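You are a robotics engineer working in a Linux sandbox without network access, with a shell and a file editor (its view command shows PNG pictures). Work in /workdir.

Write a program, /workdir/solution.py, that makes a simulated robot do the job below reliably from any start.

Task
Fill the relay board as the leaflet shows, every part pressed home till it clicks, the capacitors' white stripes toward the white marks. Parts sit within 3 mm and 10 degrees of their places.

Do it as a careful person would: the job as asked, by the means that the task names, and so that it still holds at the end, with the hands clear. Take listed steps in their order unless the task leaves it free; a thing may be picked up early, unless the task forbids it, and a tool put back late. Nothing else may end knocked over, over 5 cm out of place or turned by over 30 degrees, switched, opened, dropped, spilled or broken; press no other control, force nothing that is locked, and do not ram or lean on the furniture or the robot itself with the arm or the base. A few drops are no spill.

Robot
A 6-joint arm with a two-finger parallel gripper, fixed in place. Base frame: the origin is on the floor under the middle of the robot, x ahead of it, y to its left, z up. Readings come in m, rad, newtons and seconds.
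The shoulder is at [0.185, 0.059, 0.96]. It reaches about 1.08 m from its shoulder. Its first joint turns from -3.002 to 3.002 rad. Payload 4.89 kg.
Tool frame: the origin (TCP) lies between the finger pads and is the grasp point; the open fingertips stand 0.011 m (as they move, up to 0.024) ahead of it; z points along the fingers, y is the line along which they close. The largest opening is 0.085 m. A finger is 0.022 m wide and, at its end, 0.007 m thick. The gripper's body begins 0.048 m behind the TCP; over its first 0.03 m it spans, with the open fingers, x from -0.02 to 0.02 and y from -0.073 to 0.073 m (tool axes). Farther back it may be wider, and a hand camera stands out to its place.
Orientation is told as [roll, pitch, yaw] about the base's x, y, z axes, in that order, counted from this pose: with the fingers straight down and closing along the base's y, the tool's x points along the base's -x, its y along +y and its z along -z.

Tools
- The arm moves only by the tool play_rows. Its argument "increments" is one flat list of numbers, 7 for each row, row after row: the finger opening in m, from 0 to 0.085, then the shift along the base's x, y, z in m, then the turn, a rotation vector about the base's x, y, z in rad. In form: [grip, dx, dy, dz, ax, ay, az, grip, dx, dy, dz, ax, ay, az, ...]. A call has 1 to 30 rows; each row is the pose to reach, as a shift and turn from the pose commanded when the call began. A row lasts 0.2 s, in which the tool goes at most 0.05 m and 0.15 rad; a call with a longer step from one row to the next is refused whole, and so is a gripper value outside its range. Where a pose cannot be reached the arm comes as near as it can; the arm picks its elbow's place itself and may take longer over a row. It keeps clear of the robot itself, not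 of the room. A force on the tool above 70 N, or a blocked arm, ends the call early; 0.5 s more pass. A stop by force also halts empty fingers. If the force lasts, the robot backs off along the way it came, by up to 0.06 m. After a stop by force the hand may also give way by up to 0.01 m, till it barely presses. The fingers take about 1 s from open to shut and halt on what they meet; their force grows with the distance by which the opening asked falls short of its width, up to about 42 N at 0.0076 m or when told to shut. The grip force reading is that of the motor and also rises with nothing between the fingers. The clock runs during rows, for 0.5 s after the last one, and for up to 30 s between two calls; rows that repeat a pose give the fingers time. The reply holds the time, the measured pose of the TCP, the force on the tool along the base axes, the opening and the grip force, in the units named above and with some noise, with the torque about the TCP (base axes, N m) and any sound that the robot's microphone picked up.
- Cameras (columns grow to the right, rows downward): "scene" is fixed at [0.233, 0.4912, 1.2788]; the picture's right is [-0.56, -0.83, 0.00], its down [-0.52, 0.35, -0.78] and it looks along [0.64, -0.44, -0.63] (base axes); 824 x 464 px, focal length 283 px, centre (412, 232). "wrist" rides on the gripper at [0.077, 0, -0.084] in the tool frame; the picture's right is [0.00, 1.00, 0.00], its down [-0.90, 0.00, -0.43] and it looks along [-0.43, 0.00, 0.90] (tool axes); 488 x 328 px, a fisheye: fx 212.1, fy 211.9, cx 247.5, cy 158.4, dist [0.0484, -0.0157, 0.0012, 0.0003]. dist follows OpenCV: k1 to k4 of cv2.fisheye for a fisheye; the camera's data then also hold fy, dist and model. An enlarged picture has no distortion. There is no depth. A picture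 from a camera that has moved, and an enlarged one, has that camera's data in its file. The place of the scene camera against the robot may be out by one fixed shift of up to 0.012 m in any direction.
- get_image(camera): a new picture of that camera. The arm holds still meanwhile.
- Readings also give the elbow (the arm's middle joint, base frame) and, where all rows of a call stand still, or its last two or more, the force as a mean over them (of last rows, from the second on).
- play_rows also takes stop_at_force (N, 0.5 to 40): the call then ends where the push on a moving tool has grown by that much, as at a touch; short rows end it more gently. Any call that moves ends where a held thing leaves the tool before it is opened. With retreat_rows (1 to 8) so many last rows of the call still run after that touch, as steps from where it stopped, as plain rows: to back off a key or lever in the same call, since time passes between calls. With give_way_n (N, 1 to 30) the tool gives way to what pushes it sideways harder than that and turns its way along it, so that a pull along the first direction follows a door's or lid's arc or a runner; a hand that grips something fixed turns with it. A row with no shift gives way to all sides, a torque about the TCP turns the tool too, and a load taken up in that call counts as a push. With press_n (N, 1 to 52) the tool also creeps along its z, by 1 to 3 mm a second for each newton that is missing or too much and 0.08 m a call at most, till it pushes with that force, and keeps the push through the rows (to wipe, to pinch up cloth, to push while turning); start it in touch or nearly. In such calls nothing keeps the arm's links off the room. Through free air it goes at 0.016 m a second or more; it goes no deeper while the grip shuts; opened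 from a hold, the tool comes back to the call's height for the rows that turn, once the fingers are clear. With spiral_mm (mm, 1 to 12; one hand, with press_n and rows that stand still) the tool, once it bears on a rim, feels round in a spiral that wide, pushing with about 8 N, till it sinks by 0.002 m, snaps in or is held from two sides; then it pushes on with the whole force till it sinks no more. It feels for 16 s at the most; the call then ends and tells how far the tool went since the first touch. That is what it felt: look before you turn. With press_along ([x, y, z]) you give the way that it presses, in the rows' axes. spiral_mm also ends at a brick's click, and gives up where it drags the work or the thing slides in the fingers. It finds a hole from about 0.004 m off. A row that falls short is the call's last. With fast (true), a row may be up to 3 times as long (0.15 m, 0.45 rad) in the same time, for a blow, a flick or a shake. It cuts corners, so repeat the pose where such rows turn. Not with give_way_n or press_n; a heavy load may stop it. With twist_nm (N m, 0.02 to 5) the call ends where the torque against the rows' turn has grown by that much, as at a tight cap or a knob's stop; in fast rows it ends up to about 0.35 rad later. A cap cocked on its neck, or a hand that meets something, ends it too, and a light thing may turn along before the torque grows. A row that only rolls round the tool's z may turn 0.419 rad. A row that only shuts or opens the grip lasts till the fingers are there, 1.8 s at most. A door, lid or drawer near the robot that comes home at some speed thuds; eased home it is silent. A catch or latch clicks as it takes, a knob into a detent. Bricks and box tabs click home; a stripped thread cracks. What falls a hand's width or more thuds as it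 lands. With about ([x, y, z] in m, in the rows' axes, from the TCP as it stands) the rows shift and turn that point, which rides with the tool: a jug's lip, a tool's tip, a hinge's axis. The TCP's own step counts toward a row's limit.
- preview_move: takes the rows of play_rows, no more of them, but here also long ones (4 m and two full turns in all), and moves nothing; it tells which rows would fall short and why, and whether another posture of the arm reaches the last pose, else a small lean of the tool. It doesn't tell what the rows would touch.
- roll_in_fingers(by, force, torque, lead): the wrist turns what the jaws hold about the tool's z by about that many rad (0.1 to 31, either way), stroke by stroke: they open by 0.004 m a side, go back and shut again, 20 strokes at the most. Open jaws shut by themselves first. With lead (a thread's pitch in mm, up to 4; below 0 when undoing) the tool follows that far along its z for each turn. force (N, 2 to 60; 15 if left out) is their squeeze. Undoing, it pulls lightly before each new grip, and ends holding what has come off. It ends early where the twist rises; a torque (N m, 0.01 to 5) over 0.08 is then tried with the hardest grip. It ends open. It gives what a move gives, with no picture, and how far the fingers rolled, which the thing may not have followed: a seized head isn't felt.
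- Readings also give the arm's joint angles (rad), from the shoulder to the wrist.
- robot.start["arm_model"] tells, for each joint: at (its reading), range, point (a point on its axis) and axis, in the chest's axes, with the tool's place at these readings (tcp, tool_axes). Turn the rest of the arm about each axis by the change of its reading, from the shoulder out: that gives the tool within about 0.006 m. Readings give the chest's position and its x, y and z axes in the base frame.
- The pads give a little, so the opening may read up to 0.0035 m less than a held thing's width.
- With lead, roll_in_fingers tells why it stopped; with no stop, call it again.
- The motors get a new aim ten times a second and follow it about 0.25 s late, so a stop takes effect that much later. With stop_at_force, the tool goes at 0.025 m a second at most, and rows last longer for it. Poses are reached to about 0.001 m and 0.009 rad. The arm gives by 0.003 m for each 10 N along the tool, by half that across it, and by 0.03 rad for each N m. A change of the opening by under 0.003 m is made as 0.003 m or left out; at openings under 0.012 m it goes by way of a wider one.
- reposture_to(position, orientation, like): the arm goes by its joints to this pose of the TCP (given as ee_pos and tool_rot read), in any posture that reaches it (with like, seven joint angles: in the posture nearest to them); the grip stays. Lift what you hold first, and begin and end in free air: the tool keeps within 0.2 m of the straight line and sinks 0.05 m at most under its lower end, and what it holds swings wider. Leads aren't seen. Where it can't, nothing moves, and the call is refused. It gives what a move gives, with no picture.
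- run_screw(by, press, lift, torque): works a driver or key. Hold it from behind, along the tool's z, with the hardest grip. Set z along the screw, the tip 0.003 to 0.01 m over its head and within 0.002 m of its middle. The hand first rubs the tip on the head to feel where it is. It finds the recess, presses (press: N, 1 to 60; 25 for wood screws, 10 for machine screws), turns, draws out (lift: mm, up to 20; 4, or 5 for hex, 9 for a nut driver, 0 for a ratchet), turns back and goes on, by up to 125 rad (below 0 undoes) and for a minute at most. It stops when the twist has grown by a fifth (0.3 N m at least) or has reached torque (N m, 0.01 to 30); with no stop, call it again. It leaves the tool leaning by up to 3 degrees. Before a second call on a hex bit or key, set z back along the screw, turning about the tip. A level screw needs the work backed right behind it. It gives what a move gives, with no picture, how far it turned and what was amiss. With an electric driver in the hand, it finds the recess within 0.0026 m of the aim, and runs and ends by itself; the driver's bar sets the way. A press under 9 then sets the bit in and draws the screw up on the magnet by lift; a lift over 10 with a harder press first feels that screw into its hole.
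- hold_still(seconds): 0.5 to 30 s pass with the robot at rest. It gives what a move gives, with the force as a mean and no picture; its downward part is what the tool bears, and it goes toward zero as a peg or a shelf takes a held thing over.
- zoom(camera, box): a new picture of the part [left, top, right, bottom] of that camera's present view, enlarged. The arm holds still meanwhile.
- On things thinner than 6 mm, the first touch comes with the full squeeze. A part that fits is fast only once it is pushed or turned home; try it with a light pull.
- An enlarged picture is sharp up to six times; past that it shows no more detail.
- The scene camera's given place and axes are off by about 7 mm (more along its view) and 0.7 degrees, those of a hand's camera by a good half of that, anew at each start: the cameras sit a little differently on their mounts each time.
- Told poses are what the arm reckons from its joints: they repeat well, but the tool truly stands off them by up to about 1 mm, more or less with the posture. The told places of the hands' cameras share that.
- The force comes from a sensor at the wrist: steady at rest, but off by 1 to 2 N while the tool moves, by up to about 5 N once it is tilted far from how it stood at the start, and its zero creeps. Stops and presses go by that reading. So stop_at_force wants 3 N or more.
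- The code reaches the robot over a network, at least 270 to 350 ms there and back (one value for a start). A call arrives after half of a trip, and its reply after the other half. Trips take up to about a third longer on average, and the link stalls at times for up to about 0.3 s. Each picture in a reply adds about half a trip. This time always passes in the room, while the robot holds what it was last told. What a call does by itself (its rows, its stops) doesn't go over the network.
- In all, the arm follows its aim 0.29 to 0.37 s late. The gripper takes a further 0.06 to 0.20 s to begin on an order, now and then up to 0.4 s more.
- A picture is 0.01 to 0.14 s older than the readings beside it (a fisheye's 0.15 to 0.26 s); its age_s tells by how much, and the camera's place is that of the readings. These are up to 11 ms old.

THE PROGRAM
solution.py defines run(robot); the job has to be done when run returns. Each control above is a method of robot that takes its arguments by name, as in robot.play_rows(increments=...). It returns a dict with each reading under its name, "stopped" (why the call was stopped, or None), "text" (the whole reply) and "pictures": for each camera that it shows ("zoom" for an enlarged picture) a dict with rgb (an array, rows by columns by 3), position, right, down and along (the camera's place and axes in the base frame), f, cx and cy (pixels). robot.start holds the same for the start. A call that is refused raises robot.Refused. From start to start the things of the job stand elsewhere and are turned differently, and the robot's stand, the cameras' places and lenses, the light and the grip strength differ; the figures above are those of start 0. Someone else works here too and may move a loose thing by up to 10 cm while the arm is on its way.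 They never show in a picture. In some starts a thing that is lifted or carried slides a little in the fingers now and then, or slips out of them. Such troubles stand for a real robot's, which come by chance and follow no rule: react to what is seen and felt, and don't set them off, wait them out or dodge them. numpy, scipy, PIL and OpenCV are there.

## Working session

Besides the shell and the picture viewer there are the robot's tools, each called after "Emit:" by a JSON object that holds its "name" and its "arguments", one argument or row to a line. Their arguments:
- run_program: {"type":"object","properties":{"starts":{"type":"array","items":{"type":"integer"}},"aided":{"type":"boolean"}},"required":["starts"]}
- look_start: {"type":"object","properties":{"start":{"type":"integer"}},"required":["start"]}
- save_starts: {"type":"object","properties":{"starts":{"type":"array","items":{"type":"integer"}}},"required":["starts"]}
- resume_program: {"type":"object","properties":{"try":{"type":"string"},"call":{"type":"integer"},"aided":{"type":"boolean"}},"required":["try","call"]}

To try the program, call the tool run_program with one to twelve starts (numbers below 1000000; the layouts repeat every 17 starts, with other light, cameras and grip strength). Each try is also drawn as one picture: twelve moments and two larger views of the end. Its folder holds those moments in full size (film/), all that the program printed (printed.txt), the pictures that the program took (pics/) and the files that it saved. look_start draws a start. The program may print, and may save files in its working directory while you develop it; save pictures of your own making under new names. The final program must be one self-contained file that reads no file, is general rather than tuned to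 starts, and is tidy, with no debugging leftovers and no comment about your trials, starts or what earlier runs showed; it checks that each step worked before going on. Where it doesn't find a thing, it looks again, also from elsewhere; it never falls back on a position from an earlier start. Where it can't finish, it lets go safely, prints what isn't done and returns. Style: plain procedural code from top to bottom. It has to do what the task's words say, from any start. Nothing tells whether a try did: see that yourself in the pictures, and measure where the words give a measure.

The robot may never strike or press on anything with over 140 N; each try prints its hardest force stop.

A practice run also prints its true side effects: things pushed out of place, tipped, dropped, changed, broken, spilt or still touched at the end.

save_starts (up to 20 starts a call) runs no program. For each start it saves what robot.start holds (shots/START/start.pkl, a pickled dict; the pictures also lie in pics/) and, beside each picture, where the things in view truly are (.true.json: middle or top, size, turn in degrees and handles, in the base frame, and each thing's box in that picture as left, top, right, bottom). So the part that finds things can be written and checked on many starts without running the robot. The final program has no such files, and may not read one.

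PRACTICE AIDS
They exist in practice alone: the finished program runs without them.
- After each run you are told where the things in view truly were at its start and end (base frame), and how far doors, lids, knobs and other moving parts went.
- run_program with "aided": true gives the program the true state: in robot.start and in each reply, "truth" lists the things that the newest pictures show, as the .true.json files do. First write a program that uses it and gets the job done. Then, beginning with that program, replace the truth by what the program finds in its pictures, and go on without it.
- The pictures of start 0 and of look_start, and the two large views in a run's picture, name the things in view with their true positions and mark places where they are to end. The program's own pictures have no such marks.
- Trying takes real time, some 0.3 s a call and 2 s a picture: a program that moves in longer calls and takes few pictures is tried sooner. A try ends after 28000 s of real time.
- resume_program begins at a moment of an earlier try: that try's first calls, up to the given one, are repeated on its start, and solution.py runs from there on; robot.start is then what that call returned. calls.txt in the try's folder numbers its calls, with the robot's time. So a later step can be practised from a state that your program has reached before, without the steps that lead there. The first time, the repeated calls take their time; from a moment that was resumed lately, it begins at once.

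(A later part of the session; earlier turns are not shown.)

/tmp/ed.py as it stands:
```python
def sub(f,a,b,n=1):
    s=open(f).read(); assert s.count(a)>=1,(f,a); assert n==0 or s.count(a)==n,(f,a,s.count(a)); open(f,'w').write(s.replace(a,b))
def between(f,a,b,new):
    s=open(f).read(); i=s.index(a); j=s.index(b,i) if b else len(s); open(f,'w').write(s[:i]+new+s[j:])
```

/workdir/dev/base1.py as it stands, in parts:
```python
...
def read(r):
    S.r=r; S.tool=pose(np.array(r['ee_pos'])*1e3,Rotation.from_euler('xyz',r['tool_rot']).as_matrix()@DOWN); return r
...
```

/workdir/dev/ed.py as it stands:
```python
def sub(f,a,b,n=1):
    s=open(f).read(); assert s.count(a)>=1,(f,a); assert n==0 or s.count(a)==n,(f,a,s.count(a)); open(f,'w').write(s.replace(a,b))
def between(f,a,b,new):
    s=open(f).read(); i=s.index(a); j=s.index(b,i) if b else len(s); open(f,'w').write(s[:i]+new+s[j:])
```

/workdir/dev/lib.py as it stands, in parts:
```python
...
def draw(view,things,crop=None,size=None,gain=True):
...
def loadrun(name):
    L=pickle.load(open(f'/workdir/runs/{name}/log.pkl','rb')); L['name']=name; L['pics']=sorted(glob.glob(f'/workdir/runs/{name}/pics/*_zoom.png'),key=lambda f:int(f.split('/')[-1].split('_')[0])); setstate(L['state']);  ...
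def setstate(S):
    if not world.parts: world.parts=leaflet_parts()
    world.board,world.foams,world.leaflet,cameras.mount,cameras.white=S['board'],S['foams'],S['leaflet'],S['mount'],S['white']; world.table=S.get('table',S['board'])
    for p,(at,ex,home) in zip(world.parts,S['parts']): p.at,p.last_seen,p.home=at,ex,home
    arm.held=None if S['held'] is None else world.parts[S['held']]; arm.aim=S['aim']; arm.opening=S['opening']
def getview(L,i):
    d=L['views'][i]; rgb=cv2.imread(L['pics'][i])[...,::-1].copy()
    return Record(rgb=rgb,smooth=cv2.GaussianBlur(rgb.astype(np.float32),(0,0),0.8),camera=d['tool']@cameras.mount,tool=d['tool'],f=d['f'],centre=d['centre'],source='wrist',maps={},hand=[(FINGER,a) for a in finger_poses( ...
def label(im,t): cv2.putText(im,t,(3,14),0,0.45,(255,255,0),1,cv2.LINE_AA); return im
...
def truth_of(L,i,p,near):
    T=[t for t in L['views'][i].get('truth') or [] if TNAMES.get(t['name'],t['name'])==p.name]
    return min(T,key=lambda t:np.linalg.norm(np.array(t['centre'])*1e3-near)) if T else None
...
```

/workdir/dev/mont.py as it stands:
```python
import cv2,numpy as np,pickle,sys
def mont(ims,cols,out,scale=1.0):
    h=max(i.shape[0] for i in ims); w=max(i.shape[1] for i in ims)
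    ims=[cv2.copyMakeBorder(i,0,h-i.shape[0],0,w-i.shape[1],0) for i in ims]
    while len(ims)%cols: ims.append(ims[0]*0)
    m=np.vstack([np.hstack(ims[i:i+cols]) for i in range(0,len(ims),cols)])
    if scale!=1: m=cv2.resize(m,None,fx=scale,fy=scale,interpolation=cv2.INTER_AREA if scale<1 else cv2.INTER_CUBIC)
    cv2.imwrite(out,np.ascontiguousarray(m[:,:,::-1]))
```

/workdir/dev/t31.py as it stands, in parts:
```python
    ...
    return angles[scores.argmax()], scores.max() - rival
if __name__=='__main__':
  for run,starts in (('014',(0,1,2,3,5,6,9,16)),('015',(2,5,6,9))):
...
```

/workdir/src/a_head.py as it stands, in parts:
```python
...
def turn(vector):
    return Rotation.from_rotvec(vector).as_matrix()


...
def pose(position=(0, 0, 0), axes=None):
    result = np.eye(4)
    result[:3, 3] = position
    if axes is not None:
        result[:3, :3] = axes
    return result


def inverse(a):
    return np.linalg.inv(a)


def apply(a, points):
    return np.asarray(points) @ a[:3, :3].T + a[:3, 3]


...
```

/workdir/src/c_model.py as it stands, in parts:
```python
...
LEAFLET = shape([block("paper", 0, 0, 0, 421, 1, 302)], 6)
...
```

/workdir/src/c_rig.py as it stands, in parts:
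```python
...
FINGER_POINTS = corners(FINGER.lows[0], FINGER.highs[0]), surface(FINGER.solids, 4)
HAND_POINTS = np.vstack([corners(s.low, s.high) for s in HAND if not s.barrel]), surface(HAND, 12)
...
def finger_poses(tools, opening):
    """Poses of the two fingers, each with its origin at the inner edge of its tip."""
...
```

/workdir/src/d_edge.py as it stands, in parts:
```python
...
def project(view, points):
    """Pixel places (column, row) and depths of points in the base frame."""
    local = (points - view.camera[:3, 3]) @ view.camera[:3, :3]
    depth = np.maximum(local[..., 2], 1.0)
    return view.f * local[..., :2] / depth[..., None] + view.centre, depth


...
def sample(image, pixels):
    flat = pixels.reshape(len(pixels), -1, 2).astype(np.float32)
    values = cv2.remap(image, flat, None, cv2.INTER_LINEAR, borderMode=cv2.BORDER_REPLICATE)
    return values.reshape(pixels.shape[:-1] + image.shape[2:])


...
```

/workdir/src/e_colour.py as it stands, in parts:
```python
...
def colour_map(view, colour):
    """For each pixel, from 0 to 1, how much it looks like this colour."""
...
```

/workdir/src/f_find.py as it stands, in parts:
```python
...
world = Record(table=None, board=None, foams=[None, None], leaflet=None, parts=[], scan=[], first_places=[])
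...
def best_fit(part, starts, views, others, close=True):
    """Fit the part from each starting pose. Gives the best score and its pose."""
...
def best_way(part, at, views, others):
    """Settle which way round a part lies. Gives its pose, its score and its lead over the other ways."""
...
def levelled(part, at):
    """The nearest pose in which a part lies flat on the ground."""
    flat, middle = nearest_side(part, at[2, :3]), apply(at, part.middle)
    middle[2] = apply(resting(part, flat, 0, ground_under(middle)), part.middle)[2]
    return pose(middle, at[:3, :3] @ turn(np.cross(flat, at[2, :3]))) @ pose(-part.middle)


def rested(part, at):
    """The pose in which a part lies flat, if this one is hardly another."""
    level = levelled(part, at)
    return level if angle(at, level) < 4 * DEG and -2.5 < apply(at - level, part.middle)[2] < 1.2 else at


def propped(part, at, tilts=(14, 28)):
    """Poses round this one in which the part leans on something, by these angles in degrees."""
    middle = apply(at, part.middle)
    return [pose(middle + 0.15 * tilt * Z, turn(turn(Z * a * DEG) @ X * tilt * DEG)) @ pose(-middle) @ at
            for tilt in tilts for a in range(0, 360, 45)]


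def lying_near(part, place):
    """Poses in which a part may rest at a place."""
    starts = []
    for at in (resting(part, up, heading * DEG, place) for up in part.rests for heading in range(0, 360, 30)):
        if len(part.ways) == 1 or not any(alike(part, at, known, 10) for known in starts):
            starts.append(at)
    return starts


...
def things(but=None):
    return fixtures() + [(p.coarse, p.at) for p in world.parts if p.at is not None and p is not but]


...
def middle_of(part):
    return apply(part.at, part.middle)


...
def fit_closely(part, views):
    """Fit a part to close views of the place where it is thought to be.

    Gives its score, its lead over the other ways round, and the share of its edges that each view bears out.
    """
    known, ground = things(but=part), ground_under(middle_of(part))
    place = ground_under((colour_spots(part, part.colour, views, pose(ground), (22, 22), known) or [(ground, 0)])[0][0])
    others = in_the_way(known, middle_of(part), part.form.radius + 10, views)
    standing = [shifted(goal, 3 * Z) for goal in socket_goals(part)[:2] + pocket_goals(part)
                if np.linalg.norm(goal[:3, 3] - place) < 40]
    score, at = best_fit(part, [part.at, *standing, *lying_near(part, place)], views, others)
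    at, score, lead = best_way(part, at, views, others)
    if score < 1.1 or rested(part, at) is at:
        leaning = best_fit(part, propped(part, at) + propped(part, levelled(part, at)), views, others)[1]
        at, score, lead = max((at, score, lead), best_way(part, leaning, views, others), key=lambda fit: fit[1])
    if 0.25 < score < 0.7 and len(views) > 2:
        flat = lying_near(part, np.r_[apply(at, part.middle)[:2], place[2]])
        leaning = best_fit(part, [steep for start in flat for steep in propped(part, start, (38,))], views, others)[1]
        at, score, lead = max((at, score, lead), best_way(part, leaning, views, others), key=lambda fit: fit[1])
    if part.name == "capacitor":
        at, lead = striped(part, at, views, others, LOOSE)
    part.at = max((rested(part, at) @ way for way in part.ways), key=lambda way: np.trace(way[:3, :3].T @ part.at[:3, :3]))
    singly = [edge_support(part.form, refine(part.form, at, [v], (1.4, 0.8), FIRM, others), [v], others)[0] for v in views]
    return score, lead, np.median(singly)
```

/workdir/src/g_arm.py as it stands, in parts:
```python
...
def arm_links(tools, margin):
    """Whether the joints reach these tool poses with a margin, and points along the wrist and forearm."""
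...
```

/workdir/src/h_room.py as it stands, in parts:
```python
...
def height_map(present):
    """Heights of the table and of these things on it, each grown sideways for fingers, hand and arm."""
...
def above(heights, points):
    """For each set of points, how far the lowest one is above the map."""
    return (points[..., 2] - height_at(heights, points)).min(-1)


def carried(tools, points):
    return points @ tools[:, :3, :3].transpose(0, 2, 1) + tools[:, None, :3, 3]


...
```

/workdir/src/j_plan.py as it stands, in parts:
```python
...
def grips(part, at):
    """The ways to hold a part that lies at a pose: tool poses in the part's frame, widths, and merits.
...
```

```bash
cd /workdir; export OMP_NUM_THREADS=1 OPENBLAS_NUM_THREADS=1; cp -r src old/src_016; for s in 0 4 5 6 9 10 12 16; do echo "== $s"; grep -E "TROUBLE|LOOK|reposture|suspect|short|put back|survey|board|drag|stopped|thud|has moved" runs/016_start$s/log.txt | cut -c1-130 | head -${N:-14}; done
```

```text
== 0
32 board 0.59 [650.21 30.14 739.64] 10 6
32 survey []
260 TROUBLE heat sink it doesn't click; it may be upside down
338 TROUBLE capacitor it didn't go in
374 TROUBLE capacitor it didn't go in
446 TROUBLE red knob there is no free way
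== 4
34 board 0.68 [749.90 79.81 739.62] 10 6
34 survey []
== 5
34 board 0.68 [750.39 79.60 740.40] 10 6
34 survey []
144 LEG yellow fuse drag 65.37 True 0
146 drag touch True -1.40 [0.50 1.00 0.20]
147 dragged [-123.80 71.10 -0.50] [0.60 1.00 -0.30]
158 suspect yellow fuse 1.93 [-264.50 280.94 5.83]
164 LEG yellow fuse drag 65.38 True 0
166 drag touch True -2.60 [0.10 0.50 0.30]
167 dragged [-88.40 51.50 0.20] [0.40 0.50 -0.60]
180 suspect yellow fuse 2.09 [-264.23 281.03 6.11]
186 LEG yellow fuse drag 65.30 True 0
188 drag touch True -1.60 [0.00 0.60 0.50]
189 dragged [-123.60 71.00 0.00] [0.10 0.50 -1.10]
200 suspect yellow fuse 2.03 [-264.15 281.85 5.22]
== 6
32 board 0.64 [650.19 129.72 739.54] 10 6
32 survey []
231 LEG fuse cover drag 30.00 False 0
234 drag touch True -0.32 [0.80 -0.20 1.80]
235 dragged [-70.50 19.20 -0.20] [0.80 0.10 0.60]
250 suspect fuse cover 1.74 [-284.33 319.92 18.55]
257 LEG fuse cover drag 30.00 False 0
260 drag touch True -1.46 [0.80 0.70 2.20]
261 dragged [-63.70 37.00 -0.40] [1.00 -0.30 0.50]
274 suspect fuse cover 1.70 [-284.01 319.95 18.15]
281 LEG fuse cover drag 30.00 False 0
284 drag touch True -1.66 [1.10 1.00 2.90]
285 dragged [-62.90 37.10 0.00] [1.30 0.60 1.00]
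298 suspect fuse cover 1.75 [-284.44 319.51 18.11]
== 9
32 board 0.51 [699.29 81.18 739.81] 10 6
32 survey []
55 TROUBLE blue relay it is no longer where it was
66 suspect blue relay 1.97 [-307.64 -103.21 12.00]
412 LEG 2-way plug drag 90.88 True 0
414 drag touch True 1.59 [0.40 -0.40 0.90]
415 dragged [-142.80 0.50 0.00] [0.20 -0.50 0.00]
426 suspect 2-way plug 1.38 [163.13 18.43 9.00]
432 LEG 2-way plug drag 88.70 True 0
434 drag touch True 0.50 [0.60 -0.20 0.90]
435 dragged [-102.30 0.30 0.10] [0.70 -0.60 0.00]
446 suspect 2-way plug 1.56 [162.80 17.00 10.16]
== 10
32 board 0.63 [600.11 80.17 739.60] 10 6
32 survey []
296 TROUBLE timer a finger came down on something
== 12
32 board 0.64 [749.90 30.28 739.64] 10 6
32 survey []
== 16
32 board 0.65 [649.93 -69.88 740.47] 10 6
32 survey []
138 stopped stopped in row 7: the held thing left the tool; the commanded pose is now the measured one
138 TROUBLE yellow fuse it slipped out of the fingers
145 suspect yellow fuse 1.31 [-186.79 -36.69 4.18]
150 TROUBLE yellow fuse there is no room for a grip
158 suspect yellow fuse 1.31 [-189.71 -36.55 13.69]
187 suspect yellow fuse 1.30 [-183.18 -32.17 4.46]
187 suspect yellow fuse 0.25 [545.72 404.61 5.49]
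193 suspect yellow fuse -0.01 [244.95 302.28 4.51]
199 suspect yellow fuse 1.32 [-188.62 -30.15 3.51]
219 suspect yellow fuse 1.28 [-183.20 -34.88 6.63]
219 suspect yellow fuse 1.03 [-201.58 -31.86 4.40]
219 TROUBLE yellow fuse it is nowhere to be seen
```

```bash
cd /workdir; export OMP_NUM_THREADS=1 OPENBLAS_NUM_THREADS=1; cat > dev/t40.py <<'E'
# final heights of fuses vs the way they were pushed
from lib import *
for s in map(int,sys.argv[2:]):
    L=loadrun(f'{sys.argv[1]}_start{s}'); lines=[l.split() for l in open(f'runs/{sys.argv[1]}_start{s}/log.txt')]
    for p in world.parts[4:8]:
        name=None; out=[]
        for w in lines:
            if w[1]=='LEG': name=' '.join(w[2:-4]); leg=w[-3:-1]
            if name==p.name and w[1]=='pushed': out=[leg,' '.join(w[1:])]; call=int(w[0])
        if not out: continue
        zs=[t['centre'][2] for v in L['views'] if v['call']>call for t in v['truth'] or [] if t['name']==p.name]
        print(s,p.name,*out,[int(z*1000+.5) for i,z in enumerate(zs) if i==0 or z!=zs[i-1]])
E
python3 dev/t40.py 016 0 4 10 12 6
```

```text
0 yellow fuse ['50.00', 'False'] pushed [0.34 -0.03 0.50] [2.60 0.10 -4.90] 1 [775]
0 green fuse ['50.00', 'False'] pushed [-0.37 0.68 -0.96] [1.60 -5.60 -7.40] 1 [775]
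0 red fuse ['50.00', 'False'] pushed [0.14 0.55 0.17] [0.60 -4.10 0.40] 1 [773]
0 blue fuse ['50.00', 'False'] pushed [-0.29 0.49 -0.69] [0.50 -4.00 0.40] 1 [773]
4 yellow fuse ['50.00', 'False'] pushed [0.16 -0.16 -0.29] [2.00 1.00 1.50] 1 [773]
4 green fuse ['50.00', 'False'] pushed [0.23 -0.09 1.44] [0.00 0.40 -6.50] 1 [775]
4 red fuse ['50.00', 'False'] pushed [0.34 0.26 0.22] [0.20 0.80 0.90] 1 [773]
4 blue fuse ['50.00', 'False'] pushed [0.62 -0.15 1.03] [0.00 -1.10 -7.10] 1 [775]
10 yellow fuse ['50.00', 'False'] pushed [0.28 -0.05 0.05] [2.30 -0.20 -0.20] 1 [773]
10 green fuse ['50.00', 'False'] pushed [-0.25 0.19 1.38] [1.10 0.30 -6.90] 1 [775]
10 red fuse ['50.00', 'False'] pushed [-0.03 0.28 0.98] [1.30 -0.70 -7.30] 1 [775]
10 blue fuse ['50.00', 'False'] pushed [0.25 0.37 0.83] [-0.20 0.00 1.60] 1 [773]
12 yellow fuse ['50.00', 'True'] pushed [-0.25 -0.17 0.58] [-0.60 -1.30 -7.10] 1 [775]
12 green fuse ['50.00', 'False'] pushed [-0.05 0.00 1.73] [1.80 0.40 -6.70] 1 [775]
12 red fuse ['50.00', 'False'] pushed [0.22 -0.14 1.21] [1.90 0.30 -6.60] 1 [775]
12 blue fuse ['50.00', 'False'] pushed [0.74 -0.08 2.04] [1.80 -0.90 -6.60] 1 [776]
6 yellow fuse ['50.00', 'False'] pushed [0.35 0.03 0.39] [2.30 0.60 1.90] 1 [773]
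6 green fuse ['50.00', 'False'] pushed [-0.30 0.25 0.00] [-0.70 0.00 -6.10] 1 [776]
6 red fuse ['45.00', 'True'] pushed [-0.42 -0.00 1.07] [0.40 -0.80 -6.20] 1 [775]
6 blue fuse ['50.00', 'False'] pushed [0.20 0.51 0.05] [-0.70 0.40 1.80] 1 [773]
```

```bash
cd /workdir; export OMP_NUM_THREADS=1 OPENBLAS_NUM_THREADS=1; f(){ awk -v a=$2 -v b=$3 '$1>=a && $1<=b' runs/016_start$1/log.txt | grep -vE "${4:-host|heard}" | cut -c1-${5:-120}; }; echo "== 5"; f 5 200 470 "examine|host|heard|before|gripped|hold|suspect|laid|pushed"; echo == 6;  f 6 298 510 "examine|host|heard|before|gripped|hold|suspect|laid|pushed"; echo == 9; f 9 446 480;  echo == 16; f 16 130 160; f 16 219 580 "examine|host|heard snap|before|gripped|hold|laid|pushed|lifted"
```

```text
== 5
206 LEG yellow fuse drag 65.33 True 0
208 drag touch True -1.00 [-0.20 0.60 0.20]
209 dragged [-123.50 70.90 -0.40] [-0.10 0.40 -0.60]
226 LEG yellow fuse drag 65.33 True 0
228 drag touch True -1.30 [-0.20 0.40 0.70]
229 dragged [-123.20 71.30 -0.50] [0.10 0.50 -0.10]
246 LEG yellow fuse drag 65.31 True 0
248 drag touch True -1.20 [0.10 0.70 0.60]
249 dragged [-123.30 71.30 -0.40] [0.00 0.50 -0.40]
250 TROUBLE yellow fuse no way to its socket was found
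267 LEG yellow fuse drag 65.34 True 0
269 drag touch False -6.00 [0.50 0.40 -0.60]
289 TROUBLE yellow fuse there is no room for a grip
295 TROUBLE yellow fuse there is no room for a grip
301 LEG green fuse socket 55.00 False 12.00
318 LEG red fuse socket 45.00 True 12.00
333 LEG blue fuse socket 50.00 False 12.00
345 LOOK AGAIN
371 TROUBLE yellow fuse there is no room for a grip
377 TROUBLE yellow fuse there is no room for a grip
383 TROUBLE yellow fuse there is no room for a grip
384 LOOK AGAIN
409 TROUBLE yellow fuse there is no room for a grip
415 TROUBLE yellow fuse there is no room for a grip
421 TROUBLE yellow fuse there is no room for a grip
422 LOOK AGAIN
442 LOOK AGAIN
467 LEG heat sink table 90.00 False 12.00
== 6
305 LEG fuse cover drag 30.00 False 0
308 drag touch True -1.36 [0.90 0.20 1.80]
309 dragged [-63.70 36.60 -0.70] [0.30 0.10 0.90]
329 LEG fuse cover drag 30.00 False 0
332 drag touch True -1.56 [0.70 1.00 2.40]
333 dragged [-64.00 36.90 -0.70] [0.40 0.80 1.50]
353 LEG fuse cover drag 30.00 False 0
356 drag touch True -1.36 [0.30 0.60 2.40]
357 dragged [-63.40 36.50 -1.20] [0.20 -0.10 1.00]
358 TROUBLE fuse cover no way to its socket was found
379 LEG fuse cover drag 30.00 False 0
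382 drag touch True -1.56 [0.10 0.40 2.90]
383 dragged [-63.30 37.00 -0.50] [-0.10 0.10 1.30]
403 LEG fuse cover drag 30.00 False 0
406 drag touch True -1.66 [0.40 0.30 3.10]
407 dragged [-63.50 36.40 0.40] [0.50 0.60 1.20]
427 LEG fuse cover table 60.00 False 28.80
434 TROUBLE fuse cover the fingers didn't close on it
441 LEG fuse cover drag 30.00 False 0
444 drag touch True -1.56 [-0.10 0.40 2.40]
445 dragged [-11.80 42.10 1.30] [-1.70 0.60 5.30]
451 LEG fuse cover table 90.00 False 12.00
465 LEG fuse cover socket 40.00 False 12.00
482 LEG heat sink table 90.00 True 12.00
495 LEG heat sink socket 50.00 False 12.00
== 9
446 suspect 2-way plug 1.56 [162.80 17.00 10.16]
450 examine 2-way plug 2 0.65 0.08 0.50
452 examine 2-way plug 3 0.80 0.25 0.59
454 examine 2-way plug 4 1.00 0.29 0.76
454 LEG 2-way plug table 90.00 False 12.00
456 before grip 0.78 [-0.27 0.04 0.79 0.32 0.04 0.07]
458 gripped 26.40 27.20 [0.56 -0.01 0.41] [-0.11 -0.38 -0.28 0.02 -0.21 0.23]
460 laid 0.72 [0.90 -1.20 1.20]
466 examine 2-way plug 2 0.99 0.29 0.71
466 LEG 2-way plug socket 40.00 True 12.00
468 before grip 0.70 [-0.47 -0.04 0.01 0.07 0.28 0.16]
470 gripped 17.04 17.20 [2.60 -1.73 -0.47] [0.28 -0.24 -0.09 0.31 0.03 -0.15]
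473 hold [0.41 0.52] [-0.26 -0.98 -1.00 2.14 0.01 0.01]
475 pushed [-0.45 -1.23 -0.65] [1.30 0.20 -0.20] 1
== 16
132 examine yellow fuse 2 1.40 0.61 0.75
132 LEG yellow fuse socket 50.00 False 12.00
134 before grip 0.83 [0.04 -0.15 -0.05 0.06 0.44 -0.03]
136 gripped 29.00 29.30 [1.35 0.13 1.28] [-0.35 0.13 0.29 0.11 0.20 0.09]
138 stopped stopped in row 7: the held thing left the tool; the commanded pose is now the measured one
138 TROUBLE yellow fuse it slipped out of the fingers
145 suspect yellow fuse 1.31 [-186.79 -36.69 4.18]
150 examine yellow fuse 2 0.53 0.28 0.44
150 TROUBLE yellow fuse there is no room for a grip
158 suspect yellow fuse 1.31 [-189.71 -36.55 13.69]
219 suspect yellow fuse 1.28 [-183.20 -34.88 6.63]
219 suspect yellow fuse 1.03 [-201.58 -31.86 4.40]
219 TROUBLE yellow fuse it is nowhere to be seen
225 LEG green fuse table 92.04 True 16.80
232 TROUBLE green fuse the fingers didn't close on it
238 LEG green fuse table 90.00 False 6.00
251 LEG green fuse socket 50.00 False 12.00
268 LEG red fuse socket 50.00 False 12.00
284 LEG blue fuse table 90.00 False 12.00
288 way out [-2.83 2.83 0.00]
298 LEG blue fuse socket 50.00 False 12.00
309 LOOK AGAIN
335 suspect yellow fuse 1.38 [-187.71 -36.16 5.74]
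341 LEG yellow fuse table 90.00 False 12.00
353 LEG yellow fuse socket 50.00 False 12.00
369 LEG fuse cover socket 0.00 False 12.00
384 LEG heat sink socket 50.00 False 12.00
394 TROUBLE heat sink it doesn't click; it may be upside down
404 LEG heat sink socket 50.00 False 12.00
419 LEG capacitor socket 55.00 False 12.00
437 LEG capacitor table 90.00 False 6.00
443 way out [-3.86 -1.04 0.00]
453 LEG capacitor socket 55.00 False 12.00
464 heard pop
470 LEG timer pocket 55.00 False 12.00
482 LEG timer socket 0.00 False 12.00
497 LEG red knob socket 0.00 False 12.00
512 LEG white knob socket 0.00 False 12.00
526 LEG 2-way plug socket 45.00 True 12.00
542 LEG 3-way plug table 90.00 False 12.00
554 LEG 3-way plug socket 45.00 False 12.00
563 TROUBLE 3-way plug as it sits in the fingers there is no room to set it in
```

```bash
cd /workdir; export OMP_NUM_THREADS=1 OPENBLAS_NUM_THREADS=1; cat > dev/f.sh <<'E'
#!/bin/bash
# f.sh RUN START from to [exclude regex]
awk -v a=$3 -v b=$4 '$1>=a && $1<=b' /workdir/runs/$1_start$2/log.txt | grep -vE "${5:-host|heard snap}" | cut -c1-${6:-125}
E
chmod +x dev/f.sh; dev/f.sh 016 16 453 470 xxx; sed -n '462,467p' runs/016_start16/calls.txt | cut -c1-300; dev/f.sh 016 16 554 570; echo; dev/f.sh 016 0 290 400; dev/f.sh 016 0 436 460; grep -h heard runs/016*/log.txt | awk '{print $3,$4}' | sort | uniq -c; grep -h "lifted" runs/016*/log.txt
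```

```text
453 examine capacitor 2 1.41 0.20 0.83
453 LEG capacitor socket 55.00 False 12.00
456 before grip 0.83 [0.38 0.19 -0.13 0.16 0.01 -0.12]
458 gripped 25.10 25.00 [-1.47 -1.43 -0.77] [0.05 -0.23 -0.20 -0.13 -0.21 0.20]
461 hold [0.64] [0.26 -0.13 -0.07 0.06 -0.07 -0.00]
462 host 0.66 [-0.09 -0.17 0.15 -0.08 -0.06 0.89]
463 heard snap
463 pushed [-0.65 -0.08 1.38] [0.90 0.40 -8.60] 1
464 heard pop
470 examine timer 2 1.01 0.19 0.69
470 LEG timer pocket 55.00 False 12.00
462 1409.7 s zoom
463 1413.4 s play_rows
464 1415.2 s play_rows
465 1417.4 s play_rows
466 1422.5 s play_rows
467 1422.9 s zoom
554 examine 3-way plug 2 1.43 0.59 0.80
554 LEG 3-way plug socket 45.00 False 12.00
557 before grip 0.90 [0.18 0.31 -0.07 -0.13 0.06 -0.14]
559 gripped 24.66 25.00 [-1.34 -2.34 -1.65] [0.01 0.30 0.21 -0.26 0.06 -0.06]
562 hold [0.59 0.58] [0.22 0.23 -0.07 -0.17 0.02 -0.01]
563 TROUBLE 3-way plug as it sits in the fingers there is no room to set it in
566 laid 1.80 [-1.30 -2.30 -0.20]

290 gripped 25.10 24.80 [0.30 -1.09 0.75] [-0.69 -0.24 -0.17 -0.09 -0.15 -0.09]
292 laid -0.07 [0.70 -0.90 1.10]
298 examine capacitor 2 1.42 0.23 0.80
298 LEG capacitor socket 50.00 False 12.00
300 before grip 0.82 [0.22 -0.05 -0.15 0.32 0.28 -0.21]
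302 gripped 25.10 24.80 [0.82 0.36 2.35] [-0.19 0.41 0.07 0.18 -0.10 -0.06]
304 hold [0.63] [-0.15 -0.25 -0.02 0.06 -0.14 0.00]
306 pushed [-0.02 0.09 0.30] [0.40 -4.60 -0.40] 1
313 examine capacitor 2 1.26 0.25 0.79
313 LEG capacitor socket 55.00 False 12.00
315 before grip 0.80 [0.07 0.08 -0.18 -0.10 0.17 -0.20]
317 gripped 25.10 24.80 [1.14 -0.26 2.10] [0.45 0.02 -0.43 0.07 -0.21 -0.25]
320 hold [0.43 0.49 0.49] [0.07 -0.34 -0.05 0.14 0.06 0.00]
322 pushed [0.84 -0.02 6.37] [0.80 -4.60 4.30] 0
323 lifted False [0.60 -4.80 -0.90]
325 hold [0.46 0.53] [-0.21 0.11 0.90 -0.06 0.90 -0.01]
327 pushed [1.38 0.35 6.91] [-0.60 -5.80 4.10] 0
328 lifted False [0.70 -4.70 -0.40]
330 hold [0.48 0.56] [-0.40 -0.06 0.05 -0.01 0.99 -0.00]
332 pushed [0.60 0.16 6.29] [-1.10 -3.80 4.40] 0
333 lifted False [0.70 -5.30 -0.70]
335 hold [0.56 0.56] [-0.02 -0.02 0.02 -0.00 0.05 -0.00]
337 pushed [0.27 0.18 6.36] [-1.90 -5.40 4.90] 0
338 lifted False [1.40 -4.80 -1.20]
338 TROUBLE capacitor it didn't go in
341 laid 0.50 [1.00 -0.20 2.50]
349 examine capacitor 2 1.02 0.09 0.62
349 LEG capacitor socket 50.00 True 12.00
351 before grip 0.72 [-0.37 0.25 -0.13 -0.43 -0.29 0.14]
353 gripped 25.10 24.40 [0.55 -0.48 2.71] [0.49 -0.17 -0.14 0.04 -0.15 0.16]
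356 hold [0.41 0.53] [-0.11 0.52 0.13 -0.43 -0.12 110.43]
358 pushed [-0.82 0.54 6.89] [-1.00 1.00 3.00] 0
359 lifted False [-0.40 -1.00 1.40]
361 hold [0.47 0.48] [-0.12 0.01 -0.16 0.01 0.01 -0.00]
363 pushed [1.60 0.52 6.31] [-0.40 -4.10 3.00] 0
364 lifted False [0.10 -1.60 1.40]
366 hold [0.49 0.49] [-0.04 0.01 -0.00 -0.01 0.01 -0.00]
368 pushed [-0.95 0.33 6.33] [-1.20 0.80 3.80] 0
369 lifted False [0.20 -1.00 1.20]
371 hold [0.49 0.49] [-0.14 0.01 0.07 -0.01 0.01 0.00]
373 pushed [0.15 -0.73 6.19] [-0.20 -1.70 2.80] 0
374 lifted False [-0.30 -1.50 1.10]
374 TROUBLE capacitor it didn't go in
377 laid 0.60 [1.10 -0.60 3.10]
384 examine capacitor 2 1.30 0.17 0.77
384 LEG capacitor table 95.00 False 12.00
387 before grip 0.77 [0.22 -0.35 0.08 -0.06 0.15 -0.02]
389 gripped 25.10 24.80 [0.19 -1.81 0.91] [0.55 -0.02 -0.49 0.05 0.19 -0.04]
391 laid 0.02 [0.30 -0.70 1.40]
398 examine capacitor 2 1.23 0.27 0.77
398 LEG capacitor socket 50.00 False 12.00
437 pushed [-0.42 -0.08 -0.38] [-2.50 0.00 15.70] 1
446 examine red knob 2 1.63 1.07 0.70
446 LEG red knob socket 15.00 False 12.00
446 TROUBLE red knob there is no free way
453 examine red knob 2 1.67 1.12 0.71
453 LEG red knob socket 45.00 False 12.00
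456 before grip 0.65 [0.09 0.18 -0.00 -0.20 0.19 -0.03]
458 gripped 20.50 20.40 [0.08 -3.73 1.09] [-0.41 0.04 -0.24 -0.18 0.22 -0.19]
      1 pop 
    122 snap 
260 lifted False [0.90 -4.70 -0.80]
323 lifted False [0.60 -4.80 -0.90]
328 lifted False [0.70 -4.70 -0.40]
333 lifted False [0.70 -5.30 -0.70]
338 lifted False [1.40 -4.80 -1.20]
359 lifted False [-0.40 -1.00 1.40]
364 lifted False [0.10 -1.60 1.40]
369 lifted False [0.20 -1.00 1.20]
374 lifted False [-0.30 -1.50 1.10]
394 lifted False [0.90 -0.60 0.40]
494 lifted False [-3.10 -0.40 -0.50]
```

```bash
cd /workdir; export OMP_NUM_THREADS=1 OPENBLAS_NUM_THREADS=1
cat > dev/t41.py <<'E'
from lib import *
def why(tools,opening,H,margin=0.13):
    r,links=arm_links(tools,margin); l=above(H[2],links)>55
    f=np.all([above(H[0],carried(g,FINGER_POINTS[1]))>1.3 for g in finger_poses(tools,opening)],0); h=above(H[1],carried(tools,HAND_POINTS[1]))>6
    return dict(n=len(tools),reach=r.sum(),rf=(r&f).sum(),rfh=(r&f&h).sum(),rfl=(r&f&l).sum(),all=(r&f&h&l).sum())
if __name__=='__main__':
  ims=[]
  for s,name in ((6,'examine fuse cover'),(5,'examine yellow')):
    L=loadrun(f'016_start{s}'); e=[e for e in L['log'] if e['txt'].startswith(name)]; k=L['log'].index(e[0]); e=next(x for x in L['log'][k:] if x['txt'].startswith('LEG')); setstate(e['state']); p=next(q for q in world.parts if q.name in e['txt'])
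    H=height_map(things(but=p)); G=grips(p,p.at); print(p.name,(inverse(world.table)@p.at).round(2)[:3],middle_of(p))
    for m in (0.13,0): print(why(p.at@G.tools,G.widths+6,H,m))
    ims+=[draw(getview(L,i),[(p.coarse,p.at),(LEAFLET,world.leaflet)]) for i in range(e['nviews']-2,e['nviews'])]
  mont([cv2.resize(i,(330,330)) for i in ims],4,'v/a.png')
E
python3 dev/t41.py
```

```text
Traceback (most recent call last):
  File "/workdir/dev/t41.py", line 9, in <module>
    L=loadrun(f'016_start{s}'); e=[e for e in L['log'] if e['txt'].startswith(name)]; k=L['log'].index(e[0]); e=next(x for x in L['log'][k:] if x['txt'].startswith('LEG')); setstate(e['state']); p=next(q for q in world.parts if q.name in e['txt'])
                                                                                        ~~~~~~~~~~~~~~^^^^^^
ValueError: The truth value of an array with more than one element is ambiguous. Use a.any() or a.all()
```

```bash
cd /workdir; export OMP_NUM_THREADS=1 OPENBLAS_NUM_THREADS=1; cat >> dev/lib.py <<'E'
def event(L,start,call=0): return next(e for e in L['log'] if e['call']>=call and e['txt'].startswith(start))
E
sed -i "s/e=\[e for e in L\['log'\] if e\['txt'\].startswith(name)\]; k=.*; setstate(e/e=event(L,'LEG',event(L,name)['call']); setstate(e/" dev/t41.py; python3 dev/t41.py
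```

```text
fuse cover [[  -0.34   -0.94   -0.   -285.11]
 [   0.94   -0.34   -0.    317.51]
 [   0.     -0.      1.      0.  ]] [968.1  414.38 758.19]
{'n': 1392, 'reach': np.int64(139), 'rf': np.int64(55), 'rfh': np.int64(0), 'rfl': np.int64(55), 'all': np.int64(0)}
{'n': 1392, 'reach': np.int64(153), 'rf': np.int64(69), 'rfh': np.int64(0), 'rfl': np.int64(69), 'all': np.int64(0)}
yellow fuse [[   0.     -0.73    0.69 -271.74]
 [   0.     -0.69   -0.73  288.58]
 [   1.      0.     -0.      4.5 ]] [1031.25  344.29  744.9 ]
{'n': 3978, 'reach': np.int64(850), 'rf': np.int64(0), 'rfh': np.int64(0), 'rfl': np.int64(0), 'all': np.int64(0)}
{'n': 3978, 'reach': np.int64(902), 'rf': np.int64(0), 'rfh': np.int64(0), 'rfl': np.int64(0), 'all': np.int64(0)}
```

View /workdir/v/a.png

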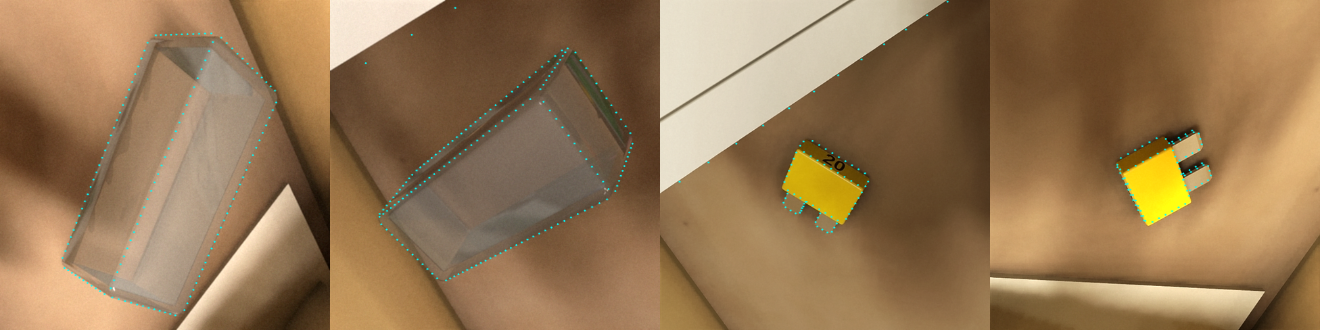

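```bash
cd /workdir; export OMP_NUM_THREADS=1 OPENBLAS_NUM_THREADS=1; dev/f.sh 016 16 160 219 | head -30; dev/f.sh 016 16 335 345; cat > dev/ve.py <<'E'
# ve.py RUN start:call ... -> the views of that examine with the fit (refit if 'r' appended)
from lib import *
ims=[]
for a in sys.argv[2:]:
    s,c=a.rstrip('r').split(':'); L=loadrun(f'{sys.argv[1]}_start{s}'); e=event(L,'examine',int(c)); setstate(e['state'])
    p=next(p for p in world.parts if p.at is not None and np.allclose(p.at,e['at'])); n=int(e['txt'].split()[-4]); V=[getview(L,i) for i in range(e['nviews']-n,e['nviews'])]
    if a[-1]=='r': print(np.array(fit_closely(p,V)))
    t=truth_of(L,e['nviews']-1,p,middle_of(p)); print(a,t and (t['centre'],t['yaw'],t['tilt']),apply(p.at,p.form.middle),p.at[2,:3])
    for v in V: ims.append(label(draw(v,[(p.coarse,p.at)],(middle_of(p),p.form.radius+16),280),a+' '+p.name))
mont(ims,4,'/workdir/v/a.png')
E
python3 dev/ve.py 016 16:150 16:156 16:341
```

```text
163 examine yellow fuse 2 0.56 0.19 0.34
165 examine yellow fuse 3 0.52 0.10 0.30
167 examine yellow fuse 4 0.46 0.11 0.28
187 suspect yellow fuse 1.30 [-183.18 -32.17 4.46]
187 suspect yellow fuse 0.25 [545.72 404.61 5.49]
193 examine yellow fuse 2 -0.29 0.09 0.16
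193 suspect yellow fuse -0.01 [244.95 302.28 4.51]
199 examine yellow fuse 2 -0.36 0.02 0.01
199 suspect yellow fuse 1.32 [-188.62 -30.15 3.51]
219 suspect yellow fuse 1.28 [-183.20 -34.88 6.63]
219 suspect yellow fuse 1.03 [-201.58 -31.86 4.40]
219 TROUBLE yellow fuse it is nowhere to be seen
335 suspect yellow fuse 1.38 [-187.71 -36.16 5.74]
339 examine yellow fuse 2 0.50 0.40 0.32
341 examine yellow fuse 3 1.40 0.41 0.82
341 LEG yellow fuse table 90.00 False 12.00
343 before grip 0.86 [-0.19 -0.31 0.49 -0.18 -0.14 -0.10]
345 gripped 32.90 32.80 [-0.53 -0.86 -0.36] [-0.13 -0.21 0.23 -0.27 -0.03 0.04]
16:150 ([0.608, 0.114, 0.754], 90.0, 90) [630.74 132.4  749.24] [0.94 0.34 0.04]
16:156 ([0.608, 0.114, 0.754], 90.0, 90) [619.74 122.45 754.88] [-0.23  0.97 -0.06]
16:341 ([0.608, 0.114, 0.754], 90.0, 90) [607.75 113.43 755.25] [ 0.6  -0.8   0.01]
```

View /workdir/v/a.png

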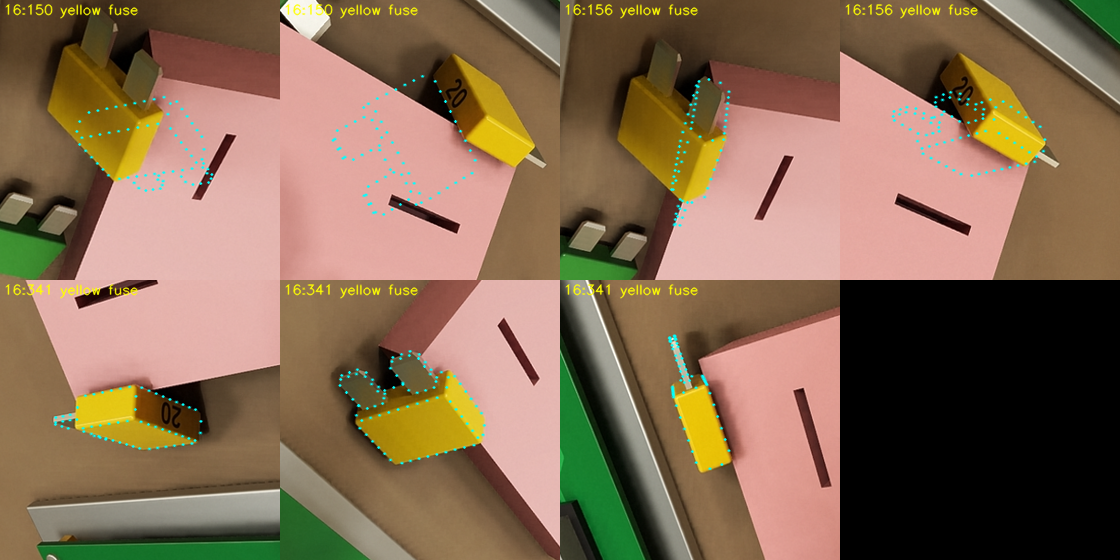

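```bash
cd /workdir; export OMP_NUM_THREADS=1 OPENBLAS_NUM_THREADS=1; python3 - <<'E'
exec(open('/workdir/dev/ed.py').read())
f='src/f_find.py'
sub(f,'''def propped(part, at, tilts=(14, 28)):
    """Poses round this one in which the part leans on something, by these angles in degrees."""''','''def propped(part, at):
    """Poses round this one in which the part leans on something."""''')
sub(f,"for tilt in tilts for a in","for tilt in (14, 28) for a in")
sub(f,'''def lying_near(part, place):''','''def tumbled(part, place, views):
    """Poses above a place, turned any way, in which the views show the most of the part's colour all over it."""
    random, count = np.random.default_rng(0), 4000
    body = part.skin[part.skin[:, 2] >= 0] - part.middle
    body = 0.92 * body[random.permutation(len(body))[:60]]
    axes = Rotation.from_quat(random.normal(size=(count, 4))).as_matrix()
    middles = place + 14 * Z + random.normal(0, 9, (count, 3))
    for spread in (1, 0.7, 0.5, 0.3, 0.2, 0.1):
        points = middles[:, None] + body @ axes.transpose(0, 2, 1)
        cover = sum(sample(colour_map(view, part.colour), project(view, points)[0]).mean(1) for view in views)
        best = np.argsort(-cover)[:count // 20].repeat(20)
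        axes = turn(random.normal(0, 0.25 * spread, (count, 3))) @ axes[best]
        middles = middles[best] + random.normal(0, 3 * spread, (count, 3))
    return [pose(middles[i], axes[i]) @ pose(-part.middle) for i in range(0, count // 2, count // 32)]


def lying_near(part, place):''')
between(f,"    if score < 1.1 or rested","    if part.name ==",'''    if score < 1.1 or rested(part, at) is at:
        starts = propped(part, at) + propped(part, levelled(part, at))
        starts += tumbled(part, np.r_[place[:2], ground[2]], views) if score < 0.9 else []
        leaning = best_way(part, best_fit(part, starts, views, others)[1], views, others)
        at, score, lead = max((at, score, lead), leaning, key=lambda fit: fit[1])
''')
E
python3 dev/ve.py 016 16:150r 16:156r 16:163r 16:339r 9:450r;  python3 - <<'E'
import glob,collections,numpy as np
R=collections.defaultdict(list)
for f in sorted(glob.glob('runs/016_start*/log.txt')):
    W=[l.split() for l in open(f)]
    for w,n in zip(W,W[1:]):
        if w[1]=='examine' and n[1]!='examine':
            R[w[-5],n[1]=='LEG' or n[-1]=='grip'].append([float(x) for x in w[-4:]])
for k,r in sorted(R.items()):
    r=np.array(r); print(k,len(r),'views',r[:,0].mean().round(1),'score',np.sort(r[:,1])[[0,len(r)//4,-1]],'share',np.sort(r[:,3])[[0,len(r)//4,-1]])
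E
```

```text
[1.33 0.43 0.81]
16:150r ([0.608, 0.114, 0.754], 90.0, 90) [607.83 113.58 755.23] [ 0.61 -0.8   0.01]
[0.55 0.17 0.34]
16:156r ([0.608, 0.114, 0.754], 90.0, 90) [619.82 122.45 754.86] [-0.23  0.97 -0.06]
[0.55 0.17 0.34]
16:163r ([0.608, 0.114, 0.754], 90.0, 90) [619.82 122.45 754.86] [-0.23  0.97 -0.06]
[0.51 0.41 0.32]
16:339r ([0.608, 0.114, 0.754], 90.0, 90) [605.84 113.11 759.21] [ 0.17 -0.1   0.98]
[0.78 0.06 0.56]
9:450r ([0.711, -0.082, 0.75], 91.0, 90) [711.67 -80.07 752.14] [0.6 0.8 0. ]
('capacitor', True) 20 views 2.0 score [1.02 1.22 1.48] share [0.62 0.77 0.85]
('cover', False) 8 views 2.0 score [-0.51 -0.25 -0.19] share [0.03 0.03 0.1 ]
('cover', True) 19 views 2.1 score [0.9  0.97 1.31] share [0.58 0.62 0.76]
('fuse', False) 10 views 2.2 score [-0.59 -0.51  0.46] share [0.01 0.01 0.28]
('fuse', True) 66 views 2.0 score [0.53 1.33 1.65] share [0.44 0.74 0.82]
('knob', True) 13 views 2.0 score [1.27 1.51 1.96] share [0.67 0.71 0.79]
('plug', False) 2 views 2.0 score [-0.27 -0.27 -0.07] share [0.08 0.08 0.25]
('plug', True) 24 views 2.2 score [0.97 1.27 1.48] share [0.71 0.76 0.83]
('relay', False) 1 views 2.0 score [-0.04 -0.04 -0.04] share [0.25 0.25 0.25]
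('relay', True) 46 views 2.2 score [0.95 1.16 1.39] share [0.69 0.74 0.8 ]
('sink', True) 17 views 2.2 score [0.72 1.01 1.21] share [0.63 0.67 0.78]
('timer', True) 9 views 2.7 score [0.92 0.96 1.23] share [0.67 0.69 0.72]
```

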